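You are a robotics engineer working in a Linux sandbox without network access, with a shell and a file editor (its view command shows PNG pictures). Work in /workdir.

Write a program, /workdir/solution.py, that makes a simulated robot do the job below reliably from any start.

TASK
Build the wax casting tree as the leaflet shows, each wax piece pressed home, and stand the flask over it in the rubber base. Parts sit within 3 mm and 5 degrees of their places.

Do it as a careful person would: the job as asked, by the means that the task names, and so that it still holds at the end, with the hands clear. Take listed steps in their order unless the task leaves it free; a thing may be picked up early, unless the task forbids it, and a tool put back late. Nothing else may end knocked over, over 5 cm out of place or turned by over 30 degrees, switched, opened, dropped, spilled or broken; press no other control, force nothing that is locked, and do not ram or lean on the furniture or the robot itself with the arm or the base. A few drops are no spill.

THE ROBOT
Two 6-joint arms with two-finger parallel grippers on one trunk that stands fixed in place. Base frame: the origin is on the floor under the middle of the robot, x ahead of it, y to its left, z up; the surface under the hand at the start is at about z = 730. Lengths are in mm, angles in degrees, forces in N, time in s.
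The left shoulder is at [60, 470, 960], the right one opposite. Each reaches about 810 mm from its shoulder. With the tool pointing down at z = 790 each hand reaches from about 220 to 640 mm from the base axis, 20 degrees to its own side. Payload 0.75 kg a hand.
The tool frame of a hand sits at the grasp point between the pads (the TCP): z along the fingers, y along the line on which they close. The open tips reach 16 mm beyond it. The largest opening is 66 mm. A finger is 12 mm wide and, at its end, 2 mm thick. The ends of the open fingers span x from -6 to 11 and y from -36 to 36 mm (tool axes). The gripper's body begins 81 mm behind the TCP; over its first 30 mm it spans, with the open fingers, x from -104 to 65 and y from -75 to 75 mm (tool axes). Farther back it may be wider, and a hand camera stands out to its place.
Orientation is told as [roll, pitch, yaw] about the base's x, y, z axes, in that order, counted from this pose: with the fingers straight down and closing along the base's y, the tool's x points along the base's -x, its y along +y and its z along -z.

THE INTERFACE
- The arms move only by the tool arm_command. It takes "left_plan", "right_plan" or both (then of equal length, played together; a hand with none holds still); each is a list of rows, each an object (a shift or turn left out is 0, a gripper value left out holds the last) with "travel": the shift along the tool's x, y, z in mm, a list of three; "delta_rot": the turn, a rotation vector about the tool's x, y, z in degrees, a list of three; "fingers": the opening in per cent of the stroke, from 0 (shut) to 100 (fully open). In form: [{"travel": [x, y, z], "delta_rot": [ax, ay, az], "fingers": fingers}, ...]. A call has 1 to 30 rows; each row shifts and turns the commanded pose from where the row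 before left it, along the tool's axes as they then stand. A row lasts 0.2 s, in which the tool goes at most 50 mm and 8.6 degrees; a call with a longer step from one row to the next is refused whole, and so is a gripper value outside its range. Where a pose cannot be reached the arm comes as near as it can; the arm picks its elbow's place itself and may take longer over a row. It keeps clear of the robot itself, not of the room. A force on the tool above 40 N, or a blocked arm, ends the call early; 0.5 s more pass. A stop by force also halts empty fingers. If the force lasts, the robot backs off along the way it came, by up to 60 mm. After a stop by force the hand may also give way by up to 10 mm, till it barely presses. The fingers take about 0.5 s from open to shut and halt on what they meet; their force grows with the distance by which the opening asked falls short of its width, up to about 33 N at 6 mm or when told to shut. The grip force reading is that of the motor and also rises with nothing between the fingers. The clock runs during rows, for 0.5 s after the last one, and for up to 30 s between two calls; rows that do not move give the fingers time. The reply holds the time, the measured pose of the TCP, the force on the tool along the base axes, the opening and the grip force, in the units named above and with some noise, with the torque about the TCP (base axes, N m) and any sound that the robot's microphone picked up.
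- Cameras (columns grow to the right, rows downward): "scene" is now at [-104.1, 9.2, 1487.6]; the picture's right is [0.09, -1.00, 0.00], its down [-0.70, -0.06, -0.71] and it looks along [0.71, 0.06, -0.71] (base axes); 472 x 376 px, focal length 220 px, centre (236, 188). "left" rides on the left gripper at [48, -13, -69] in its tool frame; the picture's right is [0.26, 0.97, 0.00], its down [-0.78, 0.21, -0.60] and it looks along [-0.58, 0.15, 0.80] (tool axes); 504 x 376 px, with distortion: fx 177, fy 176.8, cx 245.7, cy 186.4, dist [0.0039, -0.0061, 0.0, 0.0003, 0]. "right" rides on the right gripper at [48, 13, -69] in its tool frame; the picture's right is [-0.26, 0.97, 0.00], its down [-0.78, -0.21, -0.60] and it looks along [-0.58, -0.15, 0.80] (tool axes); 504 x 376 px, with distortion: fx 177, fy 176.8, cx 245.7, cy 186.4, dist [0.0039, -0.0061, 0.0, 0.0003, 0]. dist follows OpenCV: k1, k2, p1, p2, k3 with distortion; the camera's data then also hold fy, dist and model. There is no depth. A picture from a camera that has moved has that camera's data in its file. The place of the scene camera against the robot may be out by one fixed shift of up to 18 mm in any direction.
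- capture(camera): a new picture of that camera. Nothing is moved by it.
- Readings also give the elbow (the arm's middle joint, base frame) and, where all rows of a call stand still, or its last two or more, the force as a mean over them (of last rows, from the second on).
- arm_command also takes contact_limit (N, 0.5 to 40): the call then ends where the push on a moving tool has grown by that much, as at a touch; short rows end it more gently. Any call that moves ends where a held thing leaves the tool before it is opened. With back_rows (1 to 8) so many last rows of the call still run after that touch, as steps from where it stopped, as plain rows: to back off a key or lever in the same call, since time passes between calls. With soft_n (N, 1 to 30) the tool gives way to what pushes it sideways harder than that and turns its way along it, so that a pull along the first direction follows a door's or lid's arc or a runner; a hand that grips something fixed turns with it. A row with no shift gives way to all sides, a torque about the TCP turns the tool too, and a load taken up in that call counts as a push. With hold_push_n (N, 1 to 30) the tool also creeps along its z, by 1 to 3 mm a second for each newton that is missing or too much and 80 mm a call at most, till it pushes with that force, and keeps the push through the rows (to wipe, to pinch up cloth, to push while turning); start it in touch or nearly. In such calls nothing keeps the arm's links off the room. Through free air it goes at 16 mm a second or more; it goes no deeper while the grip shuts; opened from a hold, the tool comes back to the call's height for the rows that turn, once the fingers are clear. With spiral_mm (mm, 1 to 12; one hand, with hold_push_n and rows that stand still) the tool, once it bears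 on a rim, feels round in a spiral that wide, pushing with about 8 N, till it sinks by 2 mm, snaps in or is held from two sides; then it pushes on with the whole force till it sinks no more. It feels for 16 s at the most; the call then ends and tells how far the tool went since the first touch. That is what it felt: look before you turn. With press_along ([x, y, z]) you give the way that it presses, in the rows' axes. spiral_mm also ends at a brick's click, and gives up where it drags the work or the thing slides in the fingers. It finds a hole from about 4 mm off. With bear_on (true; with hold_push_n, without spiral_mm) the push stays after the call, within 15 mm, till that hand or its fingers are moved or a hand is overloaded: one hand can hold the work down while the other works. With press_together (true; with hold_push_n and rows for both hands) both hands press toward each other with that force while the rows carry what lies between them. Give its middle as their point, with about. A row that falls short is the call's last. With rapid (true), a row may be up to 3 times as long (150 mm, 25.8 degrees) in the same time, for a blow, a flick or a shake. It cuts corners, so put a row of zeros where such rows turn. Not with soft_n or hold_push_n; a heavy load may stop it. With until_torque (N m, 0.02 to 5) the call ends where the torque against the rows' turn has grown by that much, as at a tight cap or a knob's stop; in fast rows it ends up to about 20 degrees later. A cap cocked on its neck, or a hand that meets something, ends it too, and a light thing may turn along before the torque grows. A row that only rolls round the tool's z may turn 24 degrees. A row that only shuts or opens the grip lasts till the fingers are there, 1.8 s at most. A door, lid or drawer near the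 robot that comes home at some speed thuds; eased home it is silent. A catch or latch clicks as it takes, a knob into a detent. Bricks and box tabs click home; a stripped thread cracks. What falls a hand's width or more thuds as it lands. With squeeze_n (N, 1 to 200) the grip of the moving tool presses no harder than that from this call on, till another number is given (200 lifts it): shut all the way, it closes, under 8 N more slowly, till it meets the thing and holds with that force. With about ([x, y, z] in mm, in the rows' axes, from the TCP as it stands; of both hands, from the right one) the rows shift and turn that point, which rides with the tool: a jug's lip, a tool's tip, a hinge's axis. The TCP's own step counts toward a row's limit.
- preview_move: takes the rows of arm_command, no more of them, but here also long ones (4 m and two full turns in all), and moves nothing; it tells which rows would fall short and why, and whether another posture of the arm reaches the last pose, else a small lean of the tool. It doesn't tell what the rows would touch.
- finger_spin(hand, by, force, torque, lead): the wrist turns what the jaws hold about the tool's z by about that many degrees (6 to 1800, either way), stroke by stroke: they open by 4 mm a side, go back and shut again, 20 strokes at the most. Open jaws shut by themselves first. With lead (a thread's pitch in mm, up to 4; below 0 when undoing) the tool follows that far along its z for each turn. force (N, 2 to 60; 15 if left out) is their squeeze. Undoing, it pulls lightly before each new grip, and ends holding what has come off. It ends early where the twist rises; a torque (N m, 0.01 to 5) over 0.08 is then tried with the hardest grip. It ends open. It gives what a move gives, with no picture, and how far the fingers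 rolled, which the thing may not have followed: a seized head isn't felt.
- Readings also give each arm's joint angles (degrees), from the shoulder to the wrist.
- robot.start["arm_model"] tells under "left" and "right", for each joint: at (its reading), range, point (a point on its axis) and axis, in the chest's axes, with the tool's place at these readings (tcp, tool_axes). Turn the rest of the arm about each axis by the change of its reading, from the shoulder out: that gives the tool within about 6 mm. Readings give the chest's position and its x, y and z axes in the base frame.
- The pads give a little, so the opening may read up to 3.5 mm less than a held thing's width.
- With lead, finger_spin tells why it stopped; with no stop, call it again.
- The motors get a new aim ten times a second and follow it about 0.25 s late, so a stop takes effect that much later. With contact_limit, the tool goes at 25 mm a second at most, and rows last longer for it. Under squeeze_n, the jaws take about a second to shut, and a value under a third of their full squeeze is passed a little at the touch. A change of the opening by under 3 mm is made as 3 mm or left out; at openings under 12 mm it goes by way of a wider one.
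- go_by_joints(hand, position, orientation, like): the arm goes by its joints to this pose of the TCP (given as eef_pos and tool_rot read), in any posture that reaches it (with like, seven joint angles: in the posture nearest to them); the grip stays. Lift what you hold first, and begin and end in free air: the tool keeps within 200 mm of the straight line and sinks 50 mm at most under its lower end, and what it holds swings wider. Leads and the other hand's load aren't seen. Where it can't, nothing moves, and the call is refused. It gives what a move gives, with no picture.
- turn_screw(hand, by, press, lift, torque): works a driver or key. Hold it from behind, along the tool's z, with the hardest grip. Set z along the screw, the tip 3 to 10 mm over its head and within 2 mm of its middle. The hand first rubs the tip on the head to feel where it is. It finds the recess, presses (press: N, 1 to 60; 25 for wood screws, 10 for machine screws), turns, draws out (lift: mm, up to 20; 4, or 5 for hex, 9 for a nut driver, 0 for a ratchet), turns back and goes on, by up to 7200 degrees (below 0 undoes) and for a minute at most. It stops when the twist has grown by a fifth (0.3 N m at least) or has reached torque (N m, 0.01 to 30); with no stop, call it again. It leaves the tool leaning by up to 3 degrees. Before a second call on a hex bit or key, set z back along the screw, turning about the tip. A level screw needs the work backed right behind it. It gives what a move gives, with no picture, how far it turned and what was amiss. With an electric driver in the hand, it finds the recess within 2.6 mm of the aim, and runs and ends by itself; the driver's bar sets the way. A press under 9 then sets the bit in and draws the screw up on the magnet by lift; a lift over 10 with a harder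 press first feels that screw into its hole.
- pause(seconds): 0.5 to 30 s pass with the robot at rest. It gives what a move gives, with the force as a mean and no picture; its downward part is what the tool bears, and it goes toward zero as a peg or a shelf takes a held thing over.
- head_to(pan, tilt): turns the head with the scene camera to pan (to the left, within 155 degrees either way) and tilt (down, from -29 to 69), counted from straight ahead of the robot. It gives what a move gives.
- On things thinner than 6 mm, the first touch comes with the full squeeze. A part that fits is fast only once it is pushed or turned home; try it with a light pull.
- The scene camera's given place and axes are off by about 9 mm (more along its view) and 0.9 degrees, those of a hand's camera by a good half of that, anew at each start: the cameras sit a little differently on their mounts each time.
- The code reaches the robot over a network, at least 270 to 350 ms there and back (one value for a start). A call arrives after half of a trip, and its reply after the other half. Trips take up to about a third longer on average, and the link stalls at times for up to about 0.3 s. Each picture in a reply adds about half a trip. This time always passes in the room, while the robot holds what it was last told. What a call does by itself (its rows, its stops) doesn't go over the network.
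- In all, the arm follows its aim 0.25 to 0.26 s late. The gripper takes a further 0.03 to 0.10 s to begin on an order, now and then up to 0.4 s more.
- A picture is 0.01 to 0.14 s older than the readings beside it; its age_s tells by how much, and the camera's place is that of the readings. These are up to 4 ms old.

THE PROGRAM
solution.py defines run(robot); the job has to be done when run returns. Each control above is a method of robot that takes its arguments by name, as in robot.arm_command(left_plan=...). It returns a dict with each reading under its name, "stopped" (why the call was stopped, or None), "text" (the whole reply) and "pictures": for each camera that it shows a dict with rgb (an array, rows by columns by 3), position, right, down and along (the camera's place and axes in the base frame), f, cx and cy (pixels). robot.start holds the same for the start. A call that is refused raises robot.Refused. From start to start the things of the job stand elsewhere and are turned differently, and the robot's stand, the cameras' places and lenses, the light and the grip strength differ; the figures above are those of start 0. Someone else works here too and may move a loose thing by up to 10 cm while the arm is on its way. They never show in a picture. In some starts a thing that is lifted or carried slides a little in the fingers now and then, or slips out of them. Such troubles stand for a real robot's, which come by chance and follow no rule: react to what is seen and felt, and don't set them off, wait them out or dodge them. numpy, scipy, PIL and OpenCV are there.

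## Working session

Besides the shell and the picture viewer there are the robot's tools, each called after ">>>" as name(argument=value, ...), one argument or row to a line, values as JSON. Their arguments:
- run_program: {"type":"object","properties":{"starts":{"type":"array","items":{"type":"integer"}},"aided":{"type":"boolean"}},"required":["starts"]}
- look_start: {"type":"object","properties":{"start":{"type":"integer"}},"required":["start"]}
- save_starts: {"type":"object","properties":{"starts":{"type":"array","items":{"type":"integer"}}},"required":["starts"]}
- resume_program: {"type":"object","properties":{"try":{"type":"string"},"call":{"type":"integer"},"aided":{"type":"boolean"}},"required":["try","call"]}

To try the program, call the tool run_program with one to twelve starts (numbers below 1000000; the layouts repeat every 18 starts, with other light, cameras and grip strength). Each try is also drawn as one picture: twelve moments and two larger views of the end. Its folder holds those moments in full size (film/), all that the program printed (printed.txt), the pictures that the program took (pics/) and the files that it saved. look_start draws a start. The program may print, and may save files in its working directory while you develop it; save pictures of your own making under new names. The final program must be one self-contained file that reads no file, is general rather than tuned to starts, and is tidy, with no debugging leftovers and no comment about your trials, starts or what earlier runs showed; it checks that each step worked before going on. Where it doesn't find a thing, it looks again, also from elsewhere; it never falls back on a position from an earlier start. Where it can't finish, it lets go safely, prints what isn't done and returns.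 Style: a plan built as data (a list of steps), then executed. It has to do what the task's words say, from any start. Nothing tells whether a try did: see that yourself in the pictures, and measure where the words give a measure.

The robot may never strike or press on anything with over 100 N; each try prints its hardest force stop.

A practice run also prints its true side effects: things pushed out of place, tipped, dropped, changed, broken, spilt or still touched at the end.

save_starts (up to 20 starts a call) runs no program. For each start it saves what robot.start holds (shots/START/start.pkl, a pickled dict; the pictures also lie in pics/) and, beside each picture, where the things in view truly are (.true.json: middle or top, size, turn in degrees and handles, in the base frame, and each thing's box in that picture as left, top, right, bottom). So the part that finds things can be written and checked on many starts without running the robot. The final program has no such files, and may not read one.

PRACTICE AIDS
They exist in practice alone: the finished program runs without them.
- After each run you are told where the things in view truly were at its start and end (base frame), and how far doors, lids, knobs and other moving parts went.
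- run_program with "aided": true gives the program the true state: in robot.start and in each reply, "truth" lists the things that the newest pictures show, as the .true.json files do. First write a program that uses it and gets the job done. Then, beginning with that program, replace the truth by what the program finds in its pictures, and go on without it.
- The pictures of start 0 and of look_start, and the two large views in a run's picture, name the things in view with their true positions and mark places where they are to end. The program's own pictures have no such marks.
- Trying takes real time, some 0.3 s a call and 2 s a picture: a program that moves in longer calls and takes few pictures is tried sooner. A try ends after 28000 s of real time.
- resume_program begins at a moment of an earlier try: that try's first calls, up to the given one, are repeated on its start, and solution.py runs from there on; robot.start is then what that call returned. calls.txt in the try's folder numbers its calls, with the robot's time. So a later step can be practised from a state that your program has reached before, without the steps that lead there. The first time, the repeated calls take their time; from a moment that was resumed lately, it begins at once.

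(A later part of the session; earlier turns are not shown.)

```bash
cd /workdir && cat src/c_belief.py src/d_vision.py
```

```text
# -------------------------------------------------------------------------------------- belief

class Belief:
    """The covariance of all that is uncertain. Each node owns some entries of the error state."""

    def __init__(self):
        self.nodes, self.P = [], np.zeros((0, 0))

    def add(self, node, sigma):
        self.nodes.append(node)
        self.P = block_diag(self.P, np.diag(sigma ** 2))
        return slice(len(self.P) - len(sigma), len(self.P))

    def root(self):
        values, vectors = np.linalg.eigh(self.P)
        return vectors * np.sqrt(np.maximum(values, 0))

    def correct(self, x, P):
        for node in self.nodes:
            node.absorb(x[node.slot])
        self.P = (P + P.T) / 2

    def measure(self, H, error, sigma):
        gain = self.P @ H.T @ np.linalg.inv(H @ self.P @ H.T + np.diag(sigma ** 2))
        self.correct(gain @ error, self.P - gain @ H @ self.P)


class Frame:
    """A pose on a parent frame; with sigma it is uncertain and part of the belief."""

    def __init__(self, belief, parent, T, sigma=None):
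        self.belief, self.parent, self.T = belief, parent, T
        self.slot = None if sigma is None else belief.add(self, sigma)

    def absorb(self, x):
        self.T = self.T @ twist(x)

    def world(self, x=None):
        T = self.T if x is None or self.slot is None else self.T @ twist(x[self.slot])
        return self.parent.world(x) @ T if self.parent else T

    @property
    def position(self):
        return self.world()[:3, 3]

    def jacobian(self):
        """The twist of this frame, in the world's axes, for each entry of the error state."""
        J = self.parent.jacobian() if self.parent else np.zeros((6, len(self.belief.P)))
        if self.slot is not None:
            J[:, self.slot] += adjoint(self.world())
        return J

    def doubt(self, other):
        """The standard deviations of this frame's pose against another frame."""
        J = adjoint(inverse(self.world())) @ (self.jacobian() - other.jacobian())
        return np.sqrt(np.diag(J @ self.belief.P @ J.T))

    def loosen(self, sigma, at=np.eye(4)):
        """Allows for an unknown movement, told in the axes of the local pose `at`."""
        A = adjoint(at) * sigma
        self.belief.P[self.slot, self.slot] += A @ A.T

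    def reset(self, parent, T, sigma, at=np.eye(4)):
        self.parent, self.T = parent, T
        self.belief.P[self.slot, :] = self.belief.P[:, self.slot] = 0
        self.loosen(sigma, at)

    def attach(self, parent):
        """Hands the frame over to another parent without moving it."""
        T, F = self.world(), np.eye(len(self.belief.P))
        F[self.slot] = adjoint(inverse(T)) @ (self.jacobian() - parent.jacobian())
        self.belief.P = F @ self.belief.P @ F.T
        self.parent, self.T = parent, inverse(parent.world()) @ T

    def pin(self, T, sigma, at=np.eye(4)):
        """Takes the pose on the parent to be T, as firmly as sigma says in the axes of `at`."""
        H = np.zeros((6, len(self.belief.P)))
        H[:, self.slot] = adjoint(inverse(at))
        self.belief.measure(H, untwist(inverse(self.T @ at) @ T @ at), sigma)


class Body(Frame):
    def __init__(self, belief, name, shape, parent, T, sigma=None):
        super().__init__(belief, parent, T, sigma)
        self.name, self.shape = name, shape
        self.support = self.samples = self.misses = 0
        self.grip = self.seat = None

    @property
    def middle(self):
        return carry(self.world(), self.shape.middle)


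# -------------------------------------------------------------------------------------- vision

def first_hits(bodies, poses, eye, rays):
    """Distance, material and normal of the first surface along each ray."""
    distance, material, normal = np.full(len(rays), 1e9), np.full(len(rays), ROOM), np.zeros_like(rays)
    for body, T in zip(bodies, poses):
        offset, radius = carry(T, body.shape.middle) - eye, body.shape.radius
        near = np.flatnonzero(offset @ offset - (rays @ offset) ** 2 < radius ** 2)
        if len(near):
            ray, far, stuff, facing = body.shape.cast(carry(inverse(T), eye), rays[near] @ T[:3, :3])
            closer = far < distance[near[ray]]
            i = near[ray[closer]]
            distance[i], material[i], normal[i] = far[closer], stuff[closer], facing[closer] @ T[:3, :3].T
    return distance, material, normal


class Outline:
    """The visible edge points of one body, in its own frame, with the change of look across each."""

    def __init__(self, body, points, normals, contrast):
        self.body, self.points, self.normals, self.contrast = body, points, normals, contrast


class View:
    """A picture, taken by a camera whose pose is a frame of the belief."""

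    def __init__(self, picture, camera):
        self.camera, self.rgb = camera, picture["rgb"]
        self.focal = np.array([picture["f"], picture.get("fy", picture["f"])])
        self.centre = np.array([picture["cx"], picture["cy"]])
        self.distortion = np.array(picture.get("dist", np.zeros(5)), float)
        self.size = np.array(self.rgb.shape[1::-1])
        self.colour = cv2.GaussianBlur(self.rgb.astype(np.float32), (0, 0), 0.6)
        r, g, b = np.log(self.colour + 8).transpose(2, 0, 1)
        self.looks = {0: np.dstack([r - g, g - b, (r + g) * 0.175])}
        self.noise = max(1.5, np.median(np.linalg.norm(self.colour[:, 2:] - self.colour[:, :-2], axis=2)) / 2)

    def pixels(self, points):
        """Projects points given in the camera's frame."""
        x, y = np.moveaxis(points[..., :2] / np.maximum(points[..., 2:], 1e-3), -1, 0)
        k1, k2, p1, p2, k3 = self.distortion
        r = np.minimum(x * x + y * y, 4)
        g = 1 + r * (k1 + r * (k2 + r * k3))
        bent = [x * g + 2 * p1 * x * y + p2 * (r + 2 * x * x), y * g + 2 * p2 * x * y + p1 * (r + 2 * y * y)]
        return np.stack(bent, -1) * self.focal + self.centre

    def project(self, points):
        return self.pixels(carry(inverse(self.camera.world()), points))

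    def rays(self, pixels):
        plain = (np.reshape(pixels, (-1, 1, 2)) - self.centre) / self.focal
        plain = cv2.undistortPoints(plain, np.eye(3), self.distortion)[:, 0]
        return unit(np.c_[plain, np.ones(len(plain))]) @ self.camera.world()[:3, :3].T

    def inside(self, pixels, margin=4):
        return ((pixels >= margin) & (pixels < self.size - margin)).all(-1)

    def look(self, blur):
        if blur not in self.looks:
            self.looks[blur] = cv2.GaussianBlur(self.looks[0], (0, 0), blur)
        return self.looks[blur]

    @staticmethod
    def at(image, pixels):
        """The image's values at an array of pixels of any shape."""
        count, depth = pixels.size // 2, image.shape[2:]
        rows = np.zeros((count // 500 + 1, 500, 2), np.float32)
        rows.reshape(-1, 2)[:count] = pixels.reshape(-1, 2)
        values = cv2.remap(image, rows, None, cv2.INTER_LINEAR, borderMode=cv2.BORDER_REPLICATE)
        return values.reshape(-1, *depth)[:count].reshape(*pixels.shape[:-1], *depth)

    def outlines(self, wanted, scene, x=None):
        camera = self.camera.world(x)
        eye, poses, found = camera[:3, 3], [body.world(x) for body in scene], []
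        for body in wanted:
            T = body.world(x)
            step = 1.5 if body.shape.radius < 50 else 3.5
            points, normals, inner = body.shape.outline(carry(inverse(T), eye), step / self.focal[0])
            seen = carry(inverse(camera) @ T, points)
            keep = (seen[:, 2] > 15) & self.inside(self.pixels(seen))
            found.append((points[keep], normals[keep], inner[keep], T))
        sight = np.vstack([carry(T, points) - eye for points, _, _, T in found])
        side = np.vstack([normals @ T[:3, :3].T for _, normals, _, T in found]) / self.focal[0]
        inner = np.concatenate([item[2] for item in found])
        far, rays = np.linalg.norm(sight, axis=1), unit(sight)
        hits = first_hits(scene, poses, eye, unit(np.vstack([rays, rays - side, rays + 1.5 * side])))
        distance, material, normal = (a.reshape(3, len(rays), *a.shape[1:]) for a in hits)
        crease = np.isin(inner, (WOOD, BOARD, RUBBER)) & ((normal[1] * normal[2]).sum(1) < 0.5)
        visible = (distance[0] > far - 0.3) & (material[1] == inner) & ((material[2] != inner) | crease)
        visible &= (distance[2] > far * 0.95 - 3) & (material[2] != ROBOT) & (inner != ROBOT)
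        contrast = LOOKS[inner] - LOOKS[material[2]]
        cuts = np.cumsum([len(item[0]) for item in found])[:-1]
        return [Outline(body, points[ok], normals[ok], change[ok]) for body, (points, normals, _, _), ok, change
                in zip(wanted, found, np.split(visible, cuts), np.split(contrast, cuts)) if ok.sum() >= 8]

    def linearize(self, outline, T):
        """Pixels, outward directions and pixel shifts per twist of an outline at pose T in the camera."""
        seen = carry(T, outline.points)
        pixels = self.pixels(seen)
        slopes = np.stack([self.pixels(seen + 0.01 * axis) - pixels for axis in T[:3, :3].T], -1) / 0.01
        along = np.cross(outline.normals, unit(seen) @ T[:3, :3])
        across = unit(np.einsum("nij,nj->ni", slopes, along))[:, ::-1] * [1, -1]
        across *= np.sign(np.einsum("ni,nij,nj->n", across, slopes, outline.normals))[:, None]
        return pixels, across, np.concatenate([slopes, np.cross(outline.points[:, None], slopes)], -1)

    def agreement(self, pixels, across, contrast, blur):
        """How well the picture changes across edge points as their materials lead one to expect."""
        image, step = self.look(blur), across * max(1.3, 1.2 * blur)
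        change = self.at(image, pixels - step) - self.at(image, pixels + step)
        return (change * contrast).sum(-1) / np.maximum((contrast ** 2).sum(-1), 0.05) ** 0.75

    def edges(self, pixels, across, contrast, reach):
        """The distance from each point to the nearest fitting edge, and that edge's worth."""
        steps = np.arange(-np.ceil(reach) - 1, np.ceil(reach) + 1.1, 0.5)
        line, along = pixels[:, None] + across[:, None] * steps[:, None], across[:, None, ::-1] * [0.7, -0.7]
        profile = sum(self.at(self.colour, line + k * along) for k in (-1, 0, 1)) / 3
        slope = np.linalg.norm(profile[:, 2:] - profile[:, :-2], axis=2)
        before, peak, after = slope[:, :-2], slope[:, 1:-1], slope[:, 2:]
        fitting = np.clip(self.agreement(line[:, 2:-2], across[:, None], contrast[:, None], 0) / 0.2, 0, 1)
        fitting[~contrast.any(1)] = 0.5
        worth = fitting * np.clip(peak / self.noise / 3 - 0.2, 0, 1) * (peak >= before) * (peak > after)
        rank = worth * np.sqrt(peak) * np.exp(-0.5 * (steps[2:-2] / reach) ** 2)
        best = np.arange(len(pixels)), rank.argmax(1)
        bend = np.minimum(before - 2 * peak + after, -1e-6)[best]
        return steps[2:-2][best[1]] + np.clip(0.25 * (before - after)[best] / bend, -0.5, 0.5), worth[best]

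    def scan(self, frame, bodies, scene, poses):
        """How well the picture shows the bodies, for each of several poses of the frame they stand on."""
        outlines = self.outlines(bodies, scene)
        local = [inverse(frame.world()) @ outline.body.world() for outline in outlines]
        points = np.vstack([carry(T, outline.points) for outline, T in zip(outlines, local)])
        normals = np.vstack([outline.normals @ T[:3, :3].T for outline, T in zip(outlines, local)])
        contrast, scores = np.vstack([outline.contrast for outline in outlines]), []
        points, normals, contrast = points[::2], normals[::2], contrast[::2]
        for batch in np.array_split(poses, len(poses) // 1000 + 1):
            pixels, beside = (self.project(p @ batch[:, :3, :3].transpose(0, 2, 1) + batch[:, None, :3, 3])
                              for p in (points, points + normals))
            fitting = self.agreement(pixels, unit(beside - pixels), contrast, 1)
            scores.append((np.clip(fitting * 2.5, -0.3, 1) * self.inside(pixels, 0)).mean(1))
        return np.concatenate(scores)

    def search(self, outlines, gains, rng):
        """A coarse search among the likely states for the one that puts the outlines on edges."""
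        rows = []
        for outline, gain in zip(outlines, gains):
            pixels, across, shifts = self.linearize(outline, inverse(self.camera.world()) @ outline.body.world())
            usable = np.flatnonzero(outline.contrast.any(1))
            pick = usable[::1 + len(usable) // int(4 * np.sqrt(len(usable)) + 1)]
            rows.append((pixels[pick], across[pick], outline.contrast[pick], shifts[pick] @ gain))
        pixels, across, contrast, shifts = map(np.concatenate, zip(*rows))
        if len(pixels) < 8:
            return np.zeros(shifts.shape[2])
        flat = shifts.reshape(-1, shifts.shape[2])
        power, axes = np.linalg.eigh(flat.T @ flat / len(pixels))
        size, axes = np.sqrt(power[power > 0.1]), axes[:, power > 0.1]
        if size.max(initial=0) < 1:
            return np.zeros(shifts.shape[2])
        shifts = (flat @ axes).T.astype(np.float32)
        states = rng.standard_normal((1500, len(size))) * 1.3
        for blur in [b for b in (6, 4, 4, 3, 2, 2) if b < size.max()] + [1, 1, 0, 0]:
            states[0] = 0
            moved = pixels + (states @ shifts).reshape(len(states), -1, 2)
            score = (np.clip(self.agreement(moved, across, contrast, blur) * 2.5, -0.3, 1) * self.inside(moved, 0))
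            best = states[np.argsort((states ** 2).sum(1) - score.mean(1) * 150)[:25]]
            jitter = rng.standard_normal((500, len(size))) * np.minimum(0.6, max(blur, 0.7) * 0.6 / size)
            states = np.vstack([best[:1], best, best[rng.integers(25, size=500)] + jitter * rng.random((500, 1))])
        return axes @ best[0]

    def fit(self, wanted, scene, rng, needed=()):
        """Updates the belief from this picture; nothing changes unless the needed bodies are found."""
        belief = self.camera.belief
        count = len(belief.P)
        for body in wanted:
            body.support = body.samples = 0
        outlines = self.outlines(wanted, scene)
        if not outlines:
            return not needed
        root, own = belief.root(), self.camera.jacobian()
        gains = {body: adjoint(inverse(body.world())) @ (body.jacobian() - own) @ root for body in wanted}
        state = self.search(outlines, [gains[o.body] for o in outlines], rng)
        slack = {body: np.zeros(7) for body in wanted}
        for round_, reach in enumerate((3.5, 3, 2.5, 2, 1.5, 1.5, 1.5)):
            x = root @ state
            if round_ in (0, 3):
                outlines = self.outlines(wanted, scene, x)
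            camera, terms = inverse(self.camera.world(x)), []
            H, g = np.eye(count), -state
            for outline in outlines:
                body = outline.body
                term = self.evidence(outline, camera @ body.world(x), slack[body], reach)
                if round_ < 3 or body.support > 0.25:
                    terms.append((body, *term))
            for body, A, b, floor in terms:
                ease = A[:6] @ np.linalg.inv(A + np.diag(floor ** -2))
                H += gains[body].T @ (A[:6, :6] - ease @ A[:, :6]) @ gains[body]
                g = g + gains[body].T @ (b[:6] - ease @ b)
            step = np.linalg.solve(H, g)
            state = state + step
            for body, A, b, floor in terms:
                slack[body] = np.linalg.solve(A + np.diag(floor ** -2), b - A[:, :6] @ gains[body] @ step)
        self.surprise = state @ state
        if any(body.support < 0.4 for body in needed):
            return False
        belief.correct(root @ state, root @ np.linalg.solve(H, root.T))
        return True

    def evidence(self, outline, T, slack, reach):
        """Normal equations for a body's twist and for a swelling of its outline, with their noise floor."""
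        body = outline.body
        pixels, across, shifts = self.linearize(outline, T)
        J = np.c_[np.einsum("ni,nij->nj", across, shifts), outline.contrast.any(1)]
        expected = J @ slack
        error, worth = self.edges(pixels + across * expected[:, None], across, outline.contrast, reach)
        weight = worth / (1 + (error / (0.6 * reach)) ** 2) ** 2
        body.samples = outline.contrast.any(1).sum()
        body.support = (worth * (np.abs(error) < 1))[outline.contrast.any(1)].sum() / max(body.samples, 1)
        weight *= min(1, np.sqrt(100 / len(weight))) / 0.6 ** 2
        distance = np.linalg.norm(carry(T, outline.points), axis=1).mean()
        floor = np.r_[spread(distance * 6e-4, 0.15 if body.shape.radius < 50 else 0.03), 0.2]
        return J.T @ (J * weight[:, None]), J.T @ (weight * (error + expected)), floor
```

```bash
cd /workdir && cat src/e_arm.py src/f_world.py
```

```text
# ---------------------------------------------------------------------------------------- arms

JOINTS = [0, 1, 3, 4, 5, 6]
TOOL_DOWN = np.diag([-1.0, 1.0, -1.0])
FULL_GAP, SHOULDER_STOP = 66.0, 69.5


def picture_pose(picture):
    axes = np.c_[picture["right"], picture["down"], picture["along"]]
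    return pose(Rotation.from_matrix(axes).as_matrix(), picture["position"])


def within_limits(q):
    return ((q > [-120, -60, 21, -150, 12, -168]) & (q < [120, 67, 150, 150, 120, 168])).all(-1)


class Kinematics:
    """A six-joint arm with a spherical wrist, as the robot's own model describes it."""

    def __init__(self, model, chest):
        self.at, self.range = np.array(model["at"])[JOINTS], np.array(model["range"])[JOINTS]
        self.points, self.axes = np.array(model["point"])[JOINTS] + chest, unit(np.array(model["axis"])[JOINTS])
        self.tool = pose(Rotation.from_matrix(np.array(model["tool_axes"]).T).as_matrix(), model["tcp"] + chest)
        self.tool, self.points, self.axes = self.chain(np.zeros(6))
        self.at = np.zeros(6)
        self.shoulder, elbow, wrist = self.points[[1, 2, 4]]
        self.upper, self.fore = elbow - self.shoulder, wrist - elbow
        self.wrist = carry(inverse(self.tool), wrist)
        self.signs = np.sign([self.axes[0, 2], self.axes[3] @ self.fore, self.axes[5] @ self.fore])

    def chain(self, q):
        """The tool's pose and each joint's point and axis."""
        T, points, axes = np.eye(4), [], []
        for point, axis, angle in zip(self.points, self.axes, (q - self.at) * DEG):
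            points.append(carry(T, point))
            axes.append(T[:3, :3] @ axis)
            R = turn(axis * angle)
            T = T @ pose(R, point - R @ point)
        return T @ self.tool, np.array(points), np.array(axes)

    def forward(self, q):
        return self.chain(q)[0]

    def solve(self, poses):
        """Joint angles, elbow up and wrist bent down, for tool poses; NaN where out of reach."""
        poses = np.reshape(poses, (-1, 4, 4))
        x, y, z = (poses[:, :3, :3] @ self.wrist + poses[:, :3, 3] - self.shoulder).T
        a, b, far = np.linalg.norm(self.upper), np.linalg.norm(self.fore), np.sqrt(x * x + y * y + z * z)
        rise, azimuth = np.arctan2(z, np.hypot(x, y)), np.arctan2(y, x)
        upper = rise + np.arccos(np.clip((a * a + far * far - b * b) / (2 * a * far), -1, 1))
        fore = rise - np.arccos(np.clip((b * b + far * far - a * a) / (2 * b * far), -1, 1))
        shoulder = np.arctan2(self.upper[2], self.upper[0]) - upper
        pitch = np.arctan2(self.fore[2], self.fore[0]) - fore
        forearm = Rotation.from_euler("ZY", np.c_[azimuth, pitch])
        wrist = forearm.inv() * Rotation.from_matrix(poses[:, :3, :3] @ self.tool[:3, :3].T)
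        roll, bend, spin_ = wrist.as_euler("ZYZ").T
        q = np.c_[azimuth * self.signs[0], shoulder, pitch - shoulder,
                  roll * self.signs[1], bend, spin_ * self.signs[2]] / DEG
        q[far > a + b - 1] = np.nan
        return q

    def polish(self, q, T, rounds=2):
        """Newton steps that bring joint angles onto a tool pose."""
        for _ in range(rounds):
            now, points, axes = self.chain(q)
            J = np.vstack([np.cross(axes, now[:3, 3] - points).T, 200 * axes.T])
            error = np.r_[T[:3, 3] - now[:3, 3], 200 * Rotation.from_matrix(T[:3, :3] @ now[:3, :3].T).as_rotvec()]
            q = q + J.T @ np.linalg.solve(J @ J.T + 25 * np.eye(6), error) / DEG
        return q


class Joints:
    """The end of an arm's chain: the joint readings, their offsets and their flex under gravity."""

    def __init__(self, belief, kinematics):
        self.belief, self.kinematics = belief, kinematics
        self.q, self.errors = np.zeros(6), np.zeros(10)
        self.slot = belief.add(self, np.r_[np.full(6, 1.3), np.full(4, 0.5)] * DEG)
        self.cache = None, None

    def absorb(self, x):
        self.errors = self.errors + x / DEG

    def effects(self, q):
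        """The change of each joint angle for each error."""
        upper, fore = np.sin(q[1] * DEG), np.sin((q[1] + q[2]) * DEG)
        ahead, (roll, bend) = np.cos((q[1] + q[2]) * DEG), q[3:5] * DEG
        hand = fore * np.cos(bend) + ahead * np.sin(bend) * np.cos(roll)
        loads = [(0.6 * upper + 0.4 * fore + 0.1 * hand), 0.8 * fore + 0.2 * hand,
                 -fore * np.sin(bend) * np.sin(roll), fore * np.cos(bend) * np.cos(roll) + ahead * np.sin(bend)]
        return np.c_[np.eye(6), np.eye(6)[:, 1:5] * loads]

    def offset(self, q):
        return self.effects(q) @ self.errors

    def chain(self, x=None):
        q = self.q + self.effects(self.q) @ (self.errors if x is None else self.errors + x[self.slot] / DEG)
        if not np.array_equal(q, self.cache[0]):
            self.cache = q, self.kinematics.chain(q)
        return self.cache[1]

    def world(self, x=None):
        return self.chain(x)[0]

    def jacobian(self):
        _, points, axes = self.chain()
        J = np.zeros((6, len(self.belief.P)))
        J[:, self.slot] = np.vstack([np.cross(points, axes).T, axes.T]) @ self.effects(self.q)
        return J


# Each joint is a spring (N m a degree) between its aim and its angle. Within a band of lag (degrees)
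# friction holds it and it only creeps (time constant in s); the readings show a share of that friction.
STIFFNESS = np.array([3.5, 3.75, 7.3, 1.1, 2.4, 0.9])
BAND = np.array([[-0.125, -1.5, -0.39, -0.19, -0.2, -0.18], [0.125, 0.89, 0.31, 0.19, 0.2, 0.18]])
CREEP = np.array([10, 50, 10, 12, 12, 12])
FRICTION_SHOWN = 0.57
NUDGES = np.array(list(itertools.product(range(-3, 4), repeat=3)))
WANDER = spread(0.5, 0.15)
FINGERS = [finger(side) for side in (-1, 1)]
FINGER_COVERS = [finger(side, grow=0.9) for side in (-1, 1)]
HOUSING = Shape((ROBOT, [box((-27, 27), (-76, 76), (-128, -81)), box((-104, -20), (-23, 23), (-155, -88)),
                         post(0, 0, -235, -128, 32, sides=8)]))
LINK = Shape((ROBOT, [post(0, 0, -20, 320, 32, sides=8)]))


def finger_balls(shape):
    """Balls (x, y, z, radius) that trace the surface of a finger."""
    balls = []
    for part in shape.parts:
        low, high = part.reshape(2, 4, 3)
        for share in np.linspace(0, 1, 10 if part[:, 2].max() > 0 else 2, endpoint=False):
            corners = low + share * (high - low)
            balls += [[*(a + b) / 2, 0] for a, b in itertools.combinations_with_replacement(corners, 2)]
    return np.unique(np.round(balls, 2), axis=0)


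FINGER_BALLS = [finger_balls(shape) for shape in FINGERS]
HOUSING_BALLS = np.array([[x, y, z, 14] for x in (-14, 14) for y in range(-64, 65, 16) for z in (-94, -115)]
                         + [[x, y, z, 15] for x in (-91, -68, -40) for y in (-10, 10) for z in (-103, -124, -142)]
                         + [[0, 0, z, 36] for z in (-150, -175, -200)], float)


class Arm:
    """One arm with its gripper and camera."""

    def __init__(self, world, name):
        self.world, self.name, self.belief = world, name, world.belief
        start, belief = world.robot.start, world.belief
        self.kinematics = Kinematics(start["arm_model"][name], np.array(start["chest position"]))
        self.joints = Joints(belief, self.kinematics)
        self.tool = Frame(belief, self.joints, np.eye(4), WANDER)
        self.fingers = [Body(belief, "finger", shape, self.tool, np.eye(4)) for shape in FINGERS]
        self.covers = [Body(belief, "finger", shape, self.tool, np.eye(4)) for shape in FINGER_COVERS]
        self.links = [Body(belief, "link", LINK, None, np.eye(4)) for _ in range(2)]
        self.housing = Body(belief, "housing", HOUSING, self.tool, np.eye(4))
        self.parts, self.held = self.covers + [self.housing] + self.links, None
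        self.read(start)
        self.mount = inverse(self.kinematics.forward(self.q)) @ picture_pose(start["pictures"][name])
        self.camera = Frame(belief, self.tool, self.mount, spread((3, 3, 8), 0.5))
        self.command = self.q.copy()
        View(start["pictures"][name], self.camera).fit(self.fingers, self.fingers, world.rng)

    @property
    def q(self):
        return self.joints.q

    def read(self, reply):
        R = Rotation.from_euler("xyz", reply[self.name + "_tool_rot"], degrees=True).as_matrix() @ TOOL_DOWN
        angles = np.array(reply[self.name + "_joint angles"])[JOINTS]
        self.moved_to(self.kinematics.polish(angles, pose(R, reply[self.name + "_eef_pos"])))
        self.gap = reply[self.name + "_finger_gap"]
        self.force = np.array(reply.get(self.name + "_mean force", reply[self.name + "_force"]))
        _, points, axes = self.joints.chain()
        torques = np.cross(axes, points[4] - points) @ self.force / 1000 + axes @ reply[self.name + "_torque"]
        self.lag = -torques / (FRICTION_SHOWN * STIFFNESS)
        for side, plain, cover in zip((-1, 1), self.fingers, self.covers):
            plain.T = cover.T = shift(y=side * self.gap / 2)

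    def moved_to(self, q):
        """Takes new joint readings; what was learnt of the local error fades with the distance."""
        kept, slot, P = np.exp(-np.linalg.norm(q - self.q) / 60), self.tool.slot, self.belief.P
        P[slot, :] *= kept
        P[:, slot] *= kept
        self.tool.loosen(WANDER * np.sqrt(1 - kept ** 2))
        self.tool.T, self.joints.q = twist(kept * untwist(self.tool.T)), q
        _, points, axes = self.joints.chain()
        for link, a, b in zip(self.links, points[[1, 2]], points[[2, 4]]):
            link.T = pose(np.c_[np.cross(axes[1], unit(b - a)), axes[1], unit(b - a)], a)

    def view(self):
        picture = self.world.ask("capture", camera=self.name)["pictures"][self.name]
        self.moved_to(self.kinematics.polish(self.q, picture_pose(picture) @ inverse(self.mount)))
        return View(picture, self.camera)

    def pose_at(self, q):
        return self.kinematics.forward(q + self.joints.offset(q)) @ self.tool.T

    def angles_for(self, poses):
        """The joint readings at which the tool truly stands at these poses; NaN where it cannot."""
        q = self.kinematics.solve(poses @ inverse(self.tool.T)) - self.joints.offset(self.q)
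        q[~within_limits(q)] = np.nan
        return q

    def exact(self, T):
        q = self.kinematics.solve(T @ inverse(self.tool.T))[0]
        if np.isnan(q).any():
            raise Trouble(f"the {self.name} arm cannot reach")
        q = self.kinematics.polish(q, T @ inverse(self.tool.T))
        return q - self.joints.offset(q - self.joints.offset(q))

    def balls(self, q, gap, load):
        """Points and radii that cover the arm and the points of its load."""
        T, points, _ = self.kinematics.chain(q + self.joints.offset(q))
        x, y, z = self.camera.T[:3, 3]
        local = np.vstack([FINGER_BALLS[0] - [0, gap / 2, 0, 0], FINGER_BALLS[1] + [0, gap / 2, 0, 0], HOUSING_BALLS,
                           [[self.mount[0, 3] + 6, self.mount[1, 3], self.mount[2, 3] - 7, 15], [x, y, z, 4]],
                           np.c_[load, np.zeros(len(load))]])
        links = np.vstack([np.linspace(points[4], points[2], 8), np.linspace(points[2], points[1], 8)[1:5]])
        return (np.vstack([carry(T @ self.tool.T, local[:, :3]), links]),
                np.r_[local[:, 3], np.full(len(links), 38)])

    def send(self, commands, gap=None):
        """Plays joint commands, a row for each; tells whether all of them ran."""
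        rows, last = [], self.kinematics.forward(self.command)
        for command in commands:
            goal = self.kinematics.forward(command)
            step = untwist(inverse(last) @ goal)
            count = int(max(np.linalg.norm(step[:3]) / 49, np.linalg.norm(step[3:]) / DEG / 8.4)) + 1
            for left in range(count, 0, -1):
                step = untwist(inverse(last) @ goal) / left
                step[:3] = step[:3].round(1)
                rows.append({"travel": step[:3].tolist(), "delta_rot": (step[3:] / DEG).tolist()})
                last = last @ twist(step)
        if gap is not None:
            rows[0]["fingers"] = float(np.clip(100 * gap / FULL_GAP, 0, 100))
        self.command = np.array(commands[-1])
        return self.play(rows, last)

    def play(self, rows, goal):
        for first in range(0, len(rows), 30):
            reply = self.world.ask("arm_command", **{self.name + "_plan": rows[first:first + 30]})
            if reply["stopped"] or "out of reach" in reply["text"]:
                self.command = self.q.copy()
                return False
        self.command = self.kinematics.polish(self.command, goal)
        return True

    def follow(self, path, gap=None, relax=True):
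        """Moves along a joint path, aiming ahead of each joint by as much as its friction needs."""
        aims, lag = [], np.clip(self.command - self.q, *BAND)
        for before, q in zip([self.q, *path], path):
            lag = np.clip(lag + (q - before) * 20, *BAND)
            aims.append(q + lag)
        done = self.send(aims + [aims[-1]] + [path[-1] if relax else aims[-1]] * 3, gap)
        self.trim()
        return done

    def trim(self):
        """In free air the force readings tell where the joints are really aimed."""
        if (np.abs(self.lag - np.clip(self.lag, *BAND)) < 0.4).all():
            self.command += 0.4 * (self.q + self.lag - self.command)

    def levers(self, point):
        """The shift of a point of the hand for one degree of each joint."""
        _, points, axes = self.joints.chain()
        return np.cross(axes, point - points).T * DEG

    def nudge(self, point, error, weights):
        """Shifts the aim so that slip and creep will carry a point of the hand by `error`.

        The aim is not turned, as the robot follows small turns only coarsely.
        """
        T, _, axes = self.joints.chain()
        per_mm = np.linalg.inv(np.vstack([self.levers(T[:3, 3]), axes.T]))[:, :3]
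        lag, best = (self.lag + self.command - self.q) / 2, np.zeros(3)
        band = np.minimum(BAND[0], lag), np.maximum(BAND[1], lag)
        for size in (3, 1, 0.3, 0.1):
            shifts = best + size * NUDGES
            lags = lag + shifts @ per_mm.T
            moves = lags - np.clip(lags, *band) * np.exp(-2 / CREEP)
            misses = (moves @ self.levers(point).T - error) * weights
            best = shifts[((misses ** 2).sum(1) + 0.01 * (shifts ** 2).sum(1)).argmin()]
        travel = (best @ T[:3, :3]).round(1)
        self.play([{"travel": travel.tolist()}, {}, {}], self.kinematics.forward(self.command) @ shift(*travel))

    def press(self, point, force, advance):
        """Aims the joints so that a point of the hand bears straight down and is free to go sideways."""
        goal = self.exact(shift(z=-advance) @ self.tool.world())
        torques = self.levers(point).T @ (-force * EZ) / DEG / 1000
        aim = goal + torques / STIFFNESS + np.clip((goal - self.q) * 5, *BAND)
        aim[1] = min(aim[1], SHOULDER_STOP)
        self.send([(self.command + aim) / 2] + [aim] * 3)

    def slacken(self):
        self.send(list(np.linspace(self.command, self.q, 4)[1:]) + [self.q] * 2)

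    def grip(self, gap, rest=3):
        self.send([self.command] * rest, gap)

    def glide(self, a, b, speed=30):
        """A joint path from a to b that starts and ends gently; speed is in mm a row."""
        step = untwist(inverse(self.kinematics.forward(a)) @ self.kinematics.forward(b))
        length = max(np.linalg.norm(step[:3]), 5.5 * np.linalg.norm(step[3:]) / DEG, 4.5 * np.abs(b - a).max())
        share = np.linspace(0, 1, int(1.3 * length / speed) + 3)[1:]
        return list(a + np.outer(share - 0.6 * np.sin(2 * np.pi * share) / (2 * np.pi), b - a))

    def slide(self, goal, step=5, relax=True):
        """Moves the tool along a straight line; step is in mm a row."""
        start = self.tool.world()
        way = untwist(inverse(start) @ goal)
        count = int(max(np.linalg.norm(way[:3]), 2 * np.linalg.norm(way[3:]) / DEG) / step) + 1
        if not self.follow([self.exact(between(start, goal, (i + 1) / count)) for i in range(count)], relax=relax):
            raise Trouble(f"the {self.name} arm was stopped")


def lean(azimuth, tilt, roll=0):
    """The tool pointing down, tilted towards an azimuth with its camera beneath, then rolled."""
    return spin(azimuth) @ spin(-tilt, EY) @ pose(TOOL_DOWN) @ spin(roll)


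# --------------------------------------------------------------------------------------- world

class Lost(Trouble):
    """A thing is not where it was believed to be."""

    def __init__(self, body):
        super().__init__(f"the {body.name} is not where it was")
        self.body = body


class World:
    """The robot and what it knows of the things on the table."""

    def __init__(self, robot):
        self.robot, self.belief, self.rng = robot, Belief(), np.random.default_rng(0)
        self.left, self.right = self.arms = [Arm(self, name) for name in ("left", "right")]
        self.board = self.body("board", None, np.eye(4), spread(1, 1))
        self.base = self.body("base", self.board, np.eye(4), spread((0.6, 0.6, 0.1), (0.1, 0.1, 1)))
        self.stock = {name: [self.body(name, self.board, shift(x, y, RACK_TOP - PEG), spread(0.2, (0.5, 0.5, 1)))
                             for x, y in holes] for name, holes in RACKS.items()}
        self.stock |= {name: [self.body(name, self.board, np.eye(4), spread(1, 1))] for name in LOOSE}
        self.red, self.green, self.flask = (self.stock[name][0] for name in LOOSE)
        self.things, self.fixtures, self.sounds = [], [self.body("platform", None, np.eye(4))], []

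    def body(self, name, parent, T, sigma=None):
        return Body(self.belief, name, SHAPES[name], parent, T, sigma)

    def ask(self, control, **arguments):
        """Calls the robot and takes in the readings and sounds of its reply."""
        try:
            reply = getattr(self.robot, control)(**arguments)
        except self.robot.Refused as reason:
            raise Trouble(f"{control} was refused: {reason}") from None
        if reply.get("heard"):
            self.sounds.append(reply["heard"])
        for arm in self.arms:
            if arm.name + "_eef_pos" in reply:
                arm.read(reply)
        return reply

    def other(self, arm):
        return self.right if arm is self.left else self.left

    def scene(self, eye=None):
        parts = [part for arm in self.arms for part in arm.parts if arm is not eye or part not in arm.links]
        return self.things + self.fixtures + parts

    def fit(self, view, eye=None, needed=()):
        """Fits all known things to a picture, and counts how often a thing was missed in its place."""
        found = view.fit(self.things, self.scene(eye), self.rng, needed)
        for body in self.things:
            if found and body.samples > 60 and not 0.15 < body.support < 0.3:
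                body.misses = body.misses + 1 if body.support < 0.2 else 0
        return found

    def look(self, arm, needed=()):
        return self.fit(arm.view(), arm, needed)
```

```bash
cd /workdir && cat src/g_motion.py src/h_search.py
```

```text
# -------------------------------------------------------------------------------------- motion

PARKED = np.array([0, 0, 105, 0, 62, 0.0])


class Room:
    """The free space of an arm, at one opening and with its load, among all that stands still."""

    def __init__(self, world, arm, gap, spare=(), alone=False):
        bodies = [body for body in world.things + world.fixtures if body not in spare and body is not arm.held]
        self.solids = [(body.shape, inverse(body.world()), 0) for body in bodies]
        self.solids += [(body.shape, inverse(body.world()), 12) for body in world.other(arm).parts if not alone]
        self.arm, self.gap, self.rng = arm, gap, world.rng
        carried = arm.held and arm.held not in spare
        self.load = carry(arm.held.T, arm.held.shape.probes) if carried else np.zeros((0, 3))

    def at(self, q, within=15):
        if np.isnan(q).any():
            return -np.inf
        points, radii = self.arm.balls(q, self.gap, self.load)
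        return min(shape.clearance(carry(T, points), radii + margin, within) for shape, T, margin in self.solids)

    def free(self, corners, need):
        """Whether a joint path keeps its distance; near its ends less room will do."""
        ends = [(q, self.at(q) - 0.5) for q in (corners[0], corners[-1])]
        for a, b in zip(corners, corners[1:]):
            count = int(np.abs(b - a).max() / 1.2) + 2
            for q in self.rng.permutation(np.linspace(a, b, count)):
                least = min(need, *(room + 1.5 * np.abs(q - end).max() for end, room in ends))
                if self.at(q, need + 1) < least:
                    return False
        return True

    def route(self, start, goal):
        """The corners of a free joint path: straight, over the top, or by way of chance postures."""
        raised = np.array([0, -1.0, 0, 0, 0, 0])
        ways = [[]] + [[start + a * raised, goal + b * raised] for a, b in
                       [(3, 3), (8, 3), (3, 8), (8, 8), (14, 8), (8, 14), (14, 14), (22, 22), (30, 30)]]
        for _ in range(60):
            a, b = self.rng.uniform(2, 25, 2)
            middle = start + self.rng.random() * (goal - start) + self.rng.normal([0, -20, 10, 0, 0, 0], 18)
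            middle[3:] = (start[3:] + goal[3:]) / 2
            if within_limits(middle):
                ways.append([start + a * raised, middle, goal + b * raised])
        for need in (14, 7) if self.at(goal) > -1 else ():
            for way in ways:
                if self.free([start, *way, goal], need):
                    return [start, *way, goal]
        raise Trouble(f"no free way for the {self.arm.name} arm")


def check_hold(arm):
    if arm.held and arm.gap < arm.held.grip.width * 0.5 - 0.5:
        raise Lost(arm.held)


def travel(world, arm, goal, gap=None, speed=35):
    """Takes an arm to a posture round all obstacles; an empty hand goes to the given opening."""
    other = world.other(arm)
    for _ in range(3):
        try:
            corners = Room(world, arm, max(arm.gap, gap or 0)).route(arm.q, goal)
        except Trouble:
            if goal is PARKED or other.held or np.abs(other.q - PARKED).max() < 5:
                raise
            park(world, other)
            continue
        path = [q for a, b in zip(corners, corners[1:]) for q in arm.glide(a, b, speed)]
        done = arm.follow(path, gap)
        check_hold(arm)
        if done:
            return
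    raise Trouble(f"the {arm.name} arm is blocked")


def park(world, arm):
    if np.abs(arm.q - PARKED).max() > 5:
        travel(world, arm, PARKED, speed=45)


def vantages(world, arm, points, distances, floor):
    """Postures, with the camera's positions, that have the points in the picture and beside the hand."""
    rng, count = world.rng, 8000
    azimuth, rise = rng.uniform(-180, 180, count), rng.uniform(8, 75, count)
    away = Rotation.from_euler("ZY", np.c_[azimuth, -rise], degrees=True).apply(EX)
    eyes = points.mean(0) + away * rng.uniform(*distances, (count, 1))
    angles = np.c_[azimuth + 180 + rng.uniform(-55, 55, count), -rng.uniform(-5, 70, count), rng.normal(0, 8, count)]
    poses = np.tile(np.eye(4), (count, 1, 1))
    poses[:, :3, :3] = Rotation.from_euler("ZYX", angles, degrees=True).as_matrix() @ TOOL_DOWN
    poses[:, :3, 3] = eyes - poses[:, :3, :3] @ arm.camera.T[:3, 3]
    postures = arm.angles_for(poses)
    rays = unit(points - eyes[:, None]) @ poses[:, :3, :3]
    seen = rays @ arm.camera.T[:3, :3]
    good = (np.abs(seen[..., :2]) < seen[..., 2:] * [1.1, 0.85]).all((1, 2)) & ~np.isnan(postures[:, 0])
    good = np.flatnonzero(good & (np.minimum(poses[:, 2, 3], eyes[:, 2]) > floor))
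    hand = arm.covers + [arm.housing]
    for margin in (0.12 * EX, -0.12 * EX, 0.12 * EY, -0.12 * EY):
        sights = unit(rays[good] + margin).reshape(-1, 3)
        hits = first_hits(hand, [part.T for part in hand], arm.camera.T[:3, 3], sights)[1]
        good = good[(hits == ROOM).reshape(len(good), len(points)).all(1)]
    return postures[good], eyes[good]


def watch(world, arm, points, distances, cost, floor=0, ignored=()):
    """Takes an arm to the best place from which its camera has a clear view; tells if there is one.

    The cost is a function of the camera's positions, and floor is the least height of the hand.
    """
    postures, eyes = vantages(world, arm, points, distances, floor)
    costs = cost(eyes) + 0.001 * np.abs(postures - arm.q).max(1)
    scene = [body for body in world.scene() if body not in arm.parts and body not in ignored]
    poses, room, tries = [body.world() for body in scene], Room(world, arm, arm.gap), 0
    for i in np.argsort(costs)[:400]:
        clear = first_hits(scene, poses, eyes[i], unit(points - eyes[i]))[0] > np.linalg.norm(points - eyes[i], axis=1) - 4
        if clear.all() and room.at(postures[i]) > 12 and tries < 3:
            try:
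                travel(world, arm, postures[i])
                return True
            except Trouble:
                tries += 1
    return False


# -------------------------------------------------------------------------------------- search

BOARD_HEIGHT = 739.0
WORK_AREA = np.array([[-235, -390], [170, 325]])


class Snapshot:
    """A picture tied to the board, with all that was known to be in it; used to find a lost thing."""

    def __init__(self, world, view, lost):
        self.view, self.camera = view, inverse(world.board.world()) @ view.camera.world()
        self.eye = self.camera[:3, 3]
        self.scene = [body for body in world.scene() if body is not lost and body.name != "link"]
        self.poses = [inverse(world.board.world()) @ body.world() for body in self.scene]
        bare = box(range(-170, 140, 15), range(-320, 330, 15), [0])
        pixels = self.pixels(bare)
        bare = pixels[view.inside(pixels) & (self.hits(bare)[1] == BOARD)]
        self.tint = np.median(view.at(view.look(0), bare), axis=0) if len(bare) else np.zeros(3)

    def pixels(self, points):
        return self.view.pixels(carry(inverse(self.camera), points))

    def hits(self, points):
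        return first_hits(self.scene, self.poses, self.eye, unit(points - self.eye))

    def stain(self, points, material):
        """How surely the picture has the colour of a wax at each point, from 0 to 1."""
        pixels, colour = self.pixels(points), LOOKS[material, :2]
        change = (self.view.at(self.view.look(0), pixels) - self.tint)[:, :2]
        return np.clip((change @ colour / (colour @ colour) - 0.3) / 0.3, 0, 1) * self.view.inside(pixels, 1)

    def spot_wax(self, shape, rejected):
        """Where the largest unexplained patch of a wax part's colour lies."""
        xs, ys = [np.arange(low, high, 2.5) for low, high in WORK_AREA.T]
        points = box(xs, ys, [0.4 * shape.radius])
        stain = self.stain(points, shape.material[0])
        marked = np.flatnonzero(stain)
        stain[marked] *= np.isin(self.hits(points[marked])[1], (TABLE, BOARD, WOOD, RUBBER, STEEL))
        for body, T in zip(self.scene, self.poses):
            if body.shape.material[0] == shape.material[0]:
                aside = np.cross(unit(points[marked] - self.eye), carry(T, body.shape.middle) - self.eye)
                stain[marked] *= np.linalg.norm(aside, axis=1) > body.shape.radius
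        for place in rejected:
            stain *= np.linalg.norm(points - place, axis=1) > 30
        density = cv2.GaussianBlur(stain.reshape(len(xs), len(ys)), (0, 0), shape.radius / 6).ravel()
        return points[density.argmax()] if density.max() > 0.04 else None

    def spot_flask(self, area, rejected):
        """The pose within an area at which the flask's pattern of holes best matches the picture."""
        holes = np.array([hole for hole in FLASK_HOLES if abs(wrap(hole[0])) < 40], float)
        places = box(*[np.arange(low, high, 3.0) for low, high in area.T], [0])
        places[(places[:, 0] < -200) | (places[:, 1] < -350), 2] = -9
        for place in rejected:
            places = places[np.linalg.norm((places - place)[:, :2], axis=1) > 15]
        facing = np.arctan2(*(self.eye - places).T[1::-1]) / DEG
        light, scores, yaws = self.view.look(0)[..., 2].copy(), [], np.arange(-15, 15, 5)
        for yaw in yaws:
            angles = (facing[:, None] + yaw + holes[:, 0] + np.reshape([0, -15, 15], (3, 1, 1))) * DEG
            wall = np.stack([np.cos(angles), np.sin(angles), 0 * angles], -1) * FLASK_RADIUS + holes[:, 1:] * EZ
            pixels = self.pixels(places[:, None] + wall)
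            hole, left, right = self.view.at(light, pixels)
            depth = np.minimum(left, right) - hole - np.abs(left - right) / 2
            scores.append((np.clip(depth, -0.03, 0.08) * self.view.inside(pixels).all(0)).mean(1))
        i, j = np.unravel_index(np.argmax(scores), np.shape(scores))
        return shift(*places[j]) @ spin(facing[j] + yaws[i]) if scores[i][j] > 0.01 else None

    def spot(self, body, rejected):
        """Roughly where the middle of a lost thing is, on the board; None if it is not to be seen."""
        if body.name != "flask":
            return self.spot_wax(body.shape, rejected)
        T = self.spot_flask(WORK_AREA, rejected)
        return None if T is None else carry(T, body.shape.middle)


def match_silhouettes(snapshots, shape, middle, rng):
    """The pose near a place at which a wax part best covers its colour in all the snapshots."""
    cell, cells = shape.radius / 13, 48
    filling = shape.filling(0.75 * cell)
    centroid, screens = filling.mean(0), []
    for shot in snapshots:
        along = unit(middle - shot.eye)
        across = unit(np.cross(along, EZ))
        axes, far = np.array([across, np.cross(along, across), along]), np.linalg.norm(middle - shot.eye)
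        points = middle + box(*[(np.arange(cells) + 0.5 - cells / 2) * cell] * 2, [0]) @ axes
        distance, material, _ = shot.hits(points)
        free = (distance > far - 15) & (material != shape.material[0]) & shot.view.inside(shot.pixels(points))
        screens.append((axes, far, ((shot.stain(points, shape.material[0]) - 0.4) * free).astype(np.float32)))

    def cover(turns, shifts):
        total = 0
        for axes, far, worth in screens:
            seen = ((axes @ turns.as_matrix()) @ (filling - centroid).T + (shifts @ axes.T)[..., None]).astype(np.float32)
            i, j = np.clip(seen[:, :2] * (far / cell) / (far + seen[:, 2:]) + cells / 2, 0, cells - 1).astype(int).swapaxes(0, 1)
            covered = np.zeros((len(shifts), cells * cells), np.float32)
            np.put_along_axis(covered, i * cells + j, 1, axis=1)
            total = total + covered @ worth
        return total

    grid = box(*[(np.arange(cells) + 0.5 - cells / 2) * cell] * 2)
    centres = [np.maximum(worth, 1e-6) @ grid[:, :2] / np.maximum(worth, 1e-6).sum() for _, _, worth in screens]
    offset = np.linalg.lstsq(np.vstack([axes[:2] for axes, _, _ in screens]), np.concatenate(centres), rcond=0.1)[0]
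    tilts = np.r_[np.zeros(200), rng.uniform(0, 60, 1000), np.arccos(rng.uniform(-1, 0.5, 1800)) / DEG]
    turns = Rotation.from_euler("ZYZ", np.c_[rng.uniform(0, 360, 3000), tilts, rng.uniform(0, 360, 3000)], degrees=True)
    shifts = np.tile(offset, (len(tilts), 1))
    scores = cover(turns, shifts)
    best = np.concatenate([group[np.argsort(-scores[group])[:12]] for group in np.split(np.arange(3000), [200, 1200])])
    for keep, size in zip((36, 24, 12, 8, 4, 3, 2, 1), (1, 0.8, 0.6, 0.5, 0.4, 0.3, 0.2, 0.2)):
        pick = np.repeat(best, 700 // len(best)).reshape(len(best), -1)
        jitter = rng.standard_normal((*pick.shape, 6)) * spread(1.3 * cell, 8) * size
        jitter[:, 0] = 0
        jitter = jitter.reshape(-1, 6)
        turns, shifts = Rotation.from_rotvec(jitter[:, 3:]) * turns[pick.ravel()], shifts[pick.ravel()] + jitter[:, :3]
        scores = cover(turns, shifts)
        best = scores.reshape(pick.shape).argmax(1) + np.arange(len(pick)) * pick.shape[1]
        best = best[np.argsort(-scores[best])[:keep]]
    return pose(turns[best[0]].as_matrix(), middle + shifts[best[0]]) @ shift(*-centroid)


def overview(world):
    """A picture of the scene camera with both arms out of its way."""
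    for arm in world.arms:
        park(world, arm)
    return View(world.ask("capture", camera="scene")["pictures"]["scene"], world.head)


def behold(world, arm, place, radius, distance, direction, floor):
    """Fits a picture of a place on the board, taken as nearly as may be from a given direction."""
    points = carry(world.board.world(), place + radius * np.array([EX, -EX, EY, -EY]) + 0.5 * radius * EZ)
    wanted = points.mean(0) + distance * unit(direction)
    cost = lambda eyes: np.linalg.norm(eyes - wanted, axis=1) / distance
    if not watch(world, arm, points, (0.7 * distance, 1.6 * distance), cost, floor):
        return None
    view = arm.view()
    world.fit(view, arm)
    return view


def nearest_free_arm(world, place):
    point = carry(world.board.world(), place)
    return min((arm for arm in world.arms if not arm.held), key=lambda arm: np.linalg.norm(arm.kinematics.shoulder - point))


def safe_height(world):
    """How low a searching hand may go: above the flask, as long as its place is unknown."""
    return world.board.position[2] + (60 if world.flask in world.things else FLASK_HEIGHT + 45)


def inspect(world, body, place):
    """Looks closely at a place and enters the lost thing if it is there."""
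    arm, radius, shots = nearest_free_arm(world, place), body.shape.radius, []
    toward = arm.kinematics.shoulder - carry(world.board.world(), place)
    for side in (0,) if body is world.flask else (-50, 50):
        direction = carry(spin(side), unit(toward * [1, 1, 0])) + EZ
        view = behold(world, arm, place, min(radius, 40), 70 + 2 * radius, direction, safe_height(world))
        if view:
            shots.append(Snapshot(world, view, body))
    if not shots:
        return False
    if body is world.flask:
        T, sigma = shots[-1].spot_flask(place[:2] + [[-25], [25]], []), spread((3, 3, 2), (0.7, 0.7, 4))
    else:
        T, sigma = match_silhouettes(shots, body.shape, place, world.rng), spread(2, 4)
    if T is None:
        return False
    body.reset(world.board, T, sigma, shift(*body.shape.middle))
    if not shots[-1].view.fit([body], world.scene(arm) + [body], world.rng, [body]):
        return False
    world.things.append(body)
    body.misses = 0
    return True


def lookouts(world, body):
    """Snapshots in which to seek a lost thing: from the head, then from the hands over each quarter."""
    view = overview(world)
    world.fit(view)
    yield Snapshot(world, view, body)
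    for place in box((-110, 50), (-260, -80, 80, 240), [50]):
        arm = nearest_free_arm(world, place)
        view = behold(world, arm, place, 30, 230, carry(spin(world.rng.uniform(120, 240)), [1, 0, 2]), safe_height(world))
        if view:
            yield Snapshot(world, view, body)


def find(world, body):
    """Seeks a loose thing from scratch."""
    for arm in world.arms:
        park(world, arm)
    world.things = [thing for thing in world.things if thing is not body]
    for _ in range(2):
        rejected = []
        for shot in lookouts(world, body):
            place = shot.spot(body, rejected)
            if place is not None:
                if inspect(world, body, place):
                    return
                rejected.append(place)
    raise Trouble(f"the {body.name} is nowhere to be seen")


def find_board(world):
    """Finds the board with the base and the racked pieces, then checks it with both hand cameras."""
    kit = [world.board, world.base] + [piece for name in RACKS for piece in world.stock[name]]
    furniture = [world.body(name, world.board, np.eye(4)) for name in ("table", "leaflet")]
    poses = np.array([shift(x, y, BOARD_HEIGHT) @ spin(yaw)
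                      for x, y, yaw in box(range(340, 680, 7), range(-300, 240, 7), (-8, -4, 0, 4, 8))])
    for pan, tilt in ((0, 52), (-12, 46), (12, 58)):
        world.ask("head_to", pan=pan, tilt=tilt)
        picture = world.ask("capture", camera="scene")["pictures"]["scene"]
        world.head = Frame(world.belief, None, picture_pose(picture), spread((10, 10, 16), 0.8))
        view = overview(world)
        world.board.T = poses[len(poses) // 2]
        best = poses[view.scan(world.board, kit, kit + furniture, poses).argmax()]
        world.board.reset(None, best, spread((25, 25, 4), (0.1, 0.1, 2)))
        if view.fit(kit, kit + furniture, world.rng, [world.board]):
            break
    else:
        raise Trouble("the board is nowhere to be seen")
    world.things, world.fixtures = kit, world.fixtures + furniture
    for arm, place, direction in ((world.left, (-20, 150, 50), (-1, 0.3, 1.8)), (world.left, (-20, 80, 50), (0, 1, 1.5)),
                                  (world.right, (-30, -60, 50), (-1, -0.6, 1.8))):
        behold(world, arm, np.array(place), 30, 260, np.array(direction), safe_height(world))


def find_loose_things(world):
    view = overview(world)
    world.fit(view)
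    shot = Snapshot(world, view, None)
    for body in (world.flask, world.green, world.red):
        place = shot.spot(body, [])
        if place is None or not inspect(world, body, place):
            find(world, body)
```

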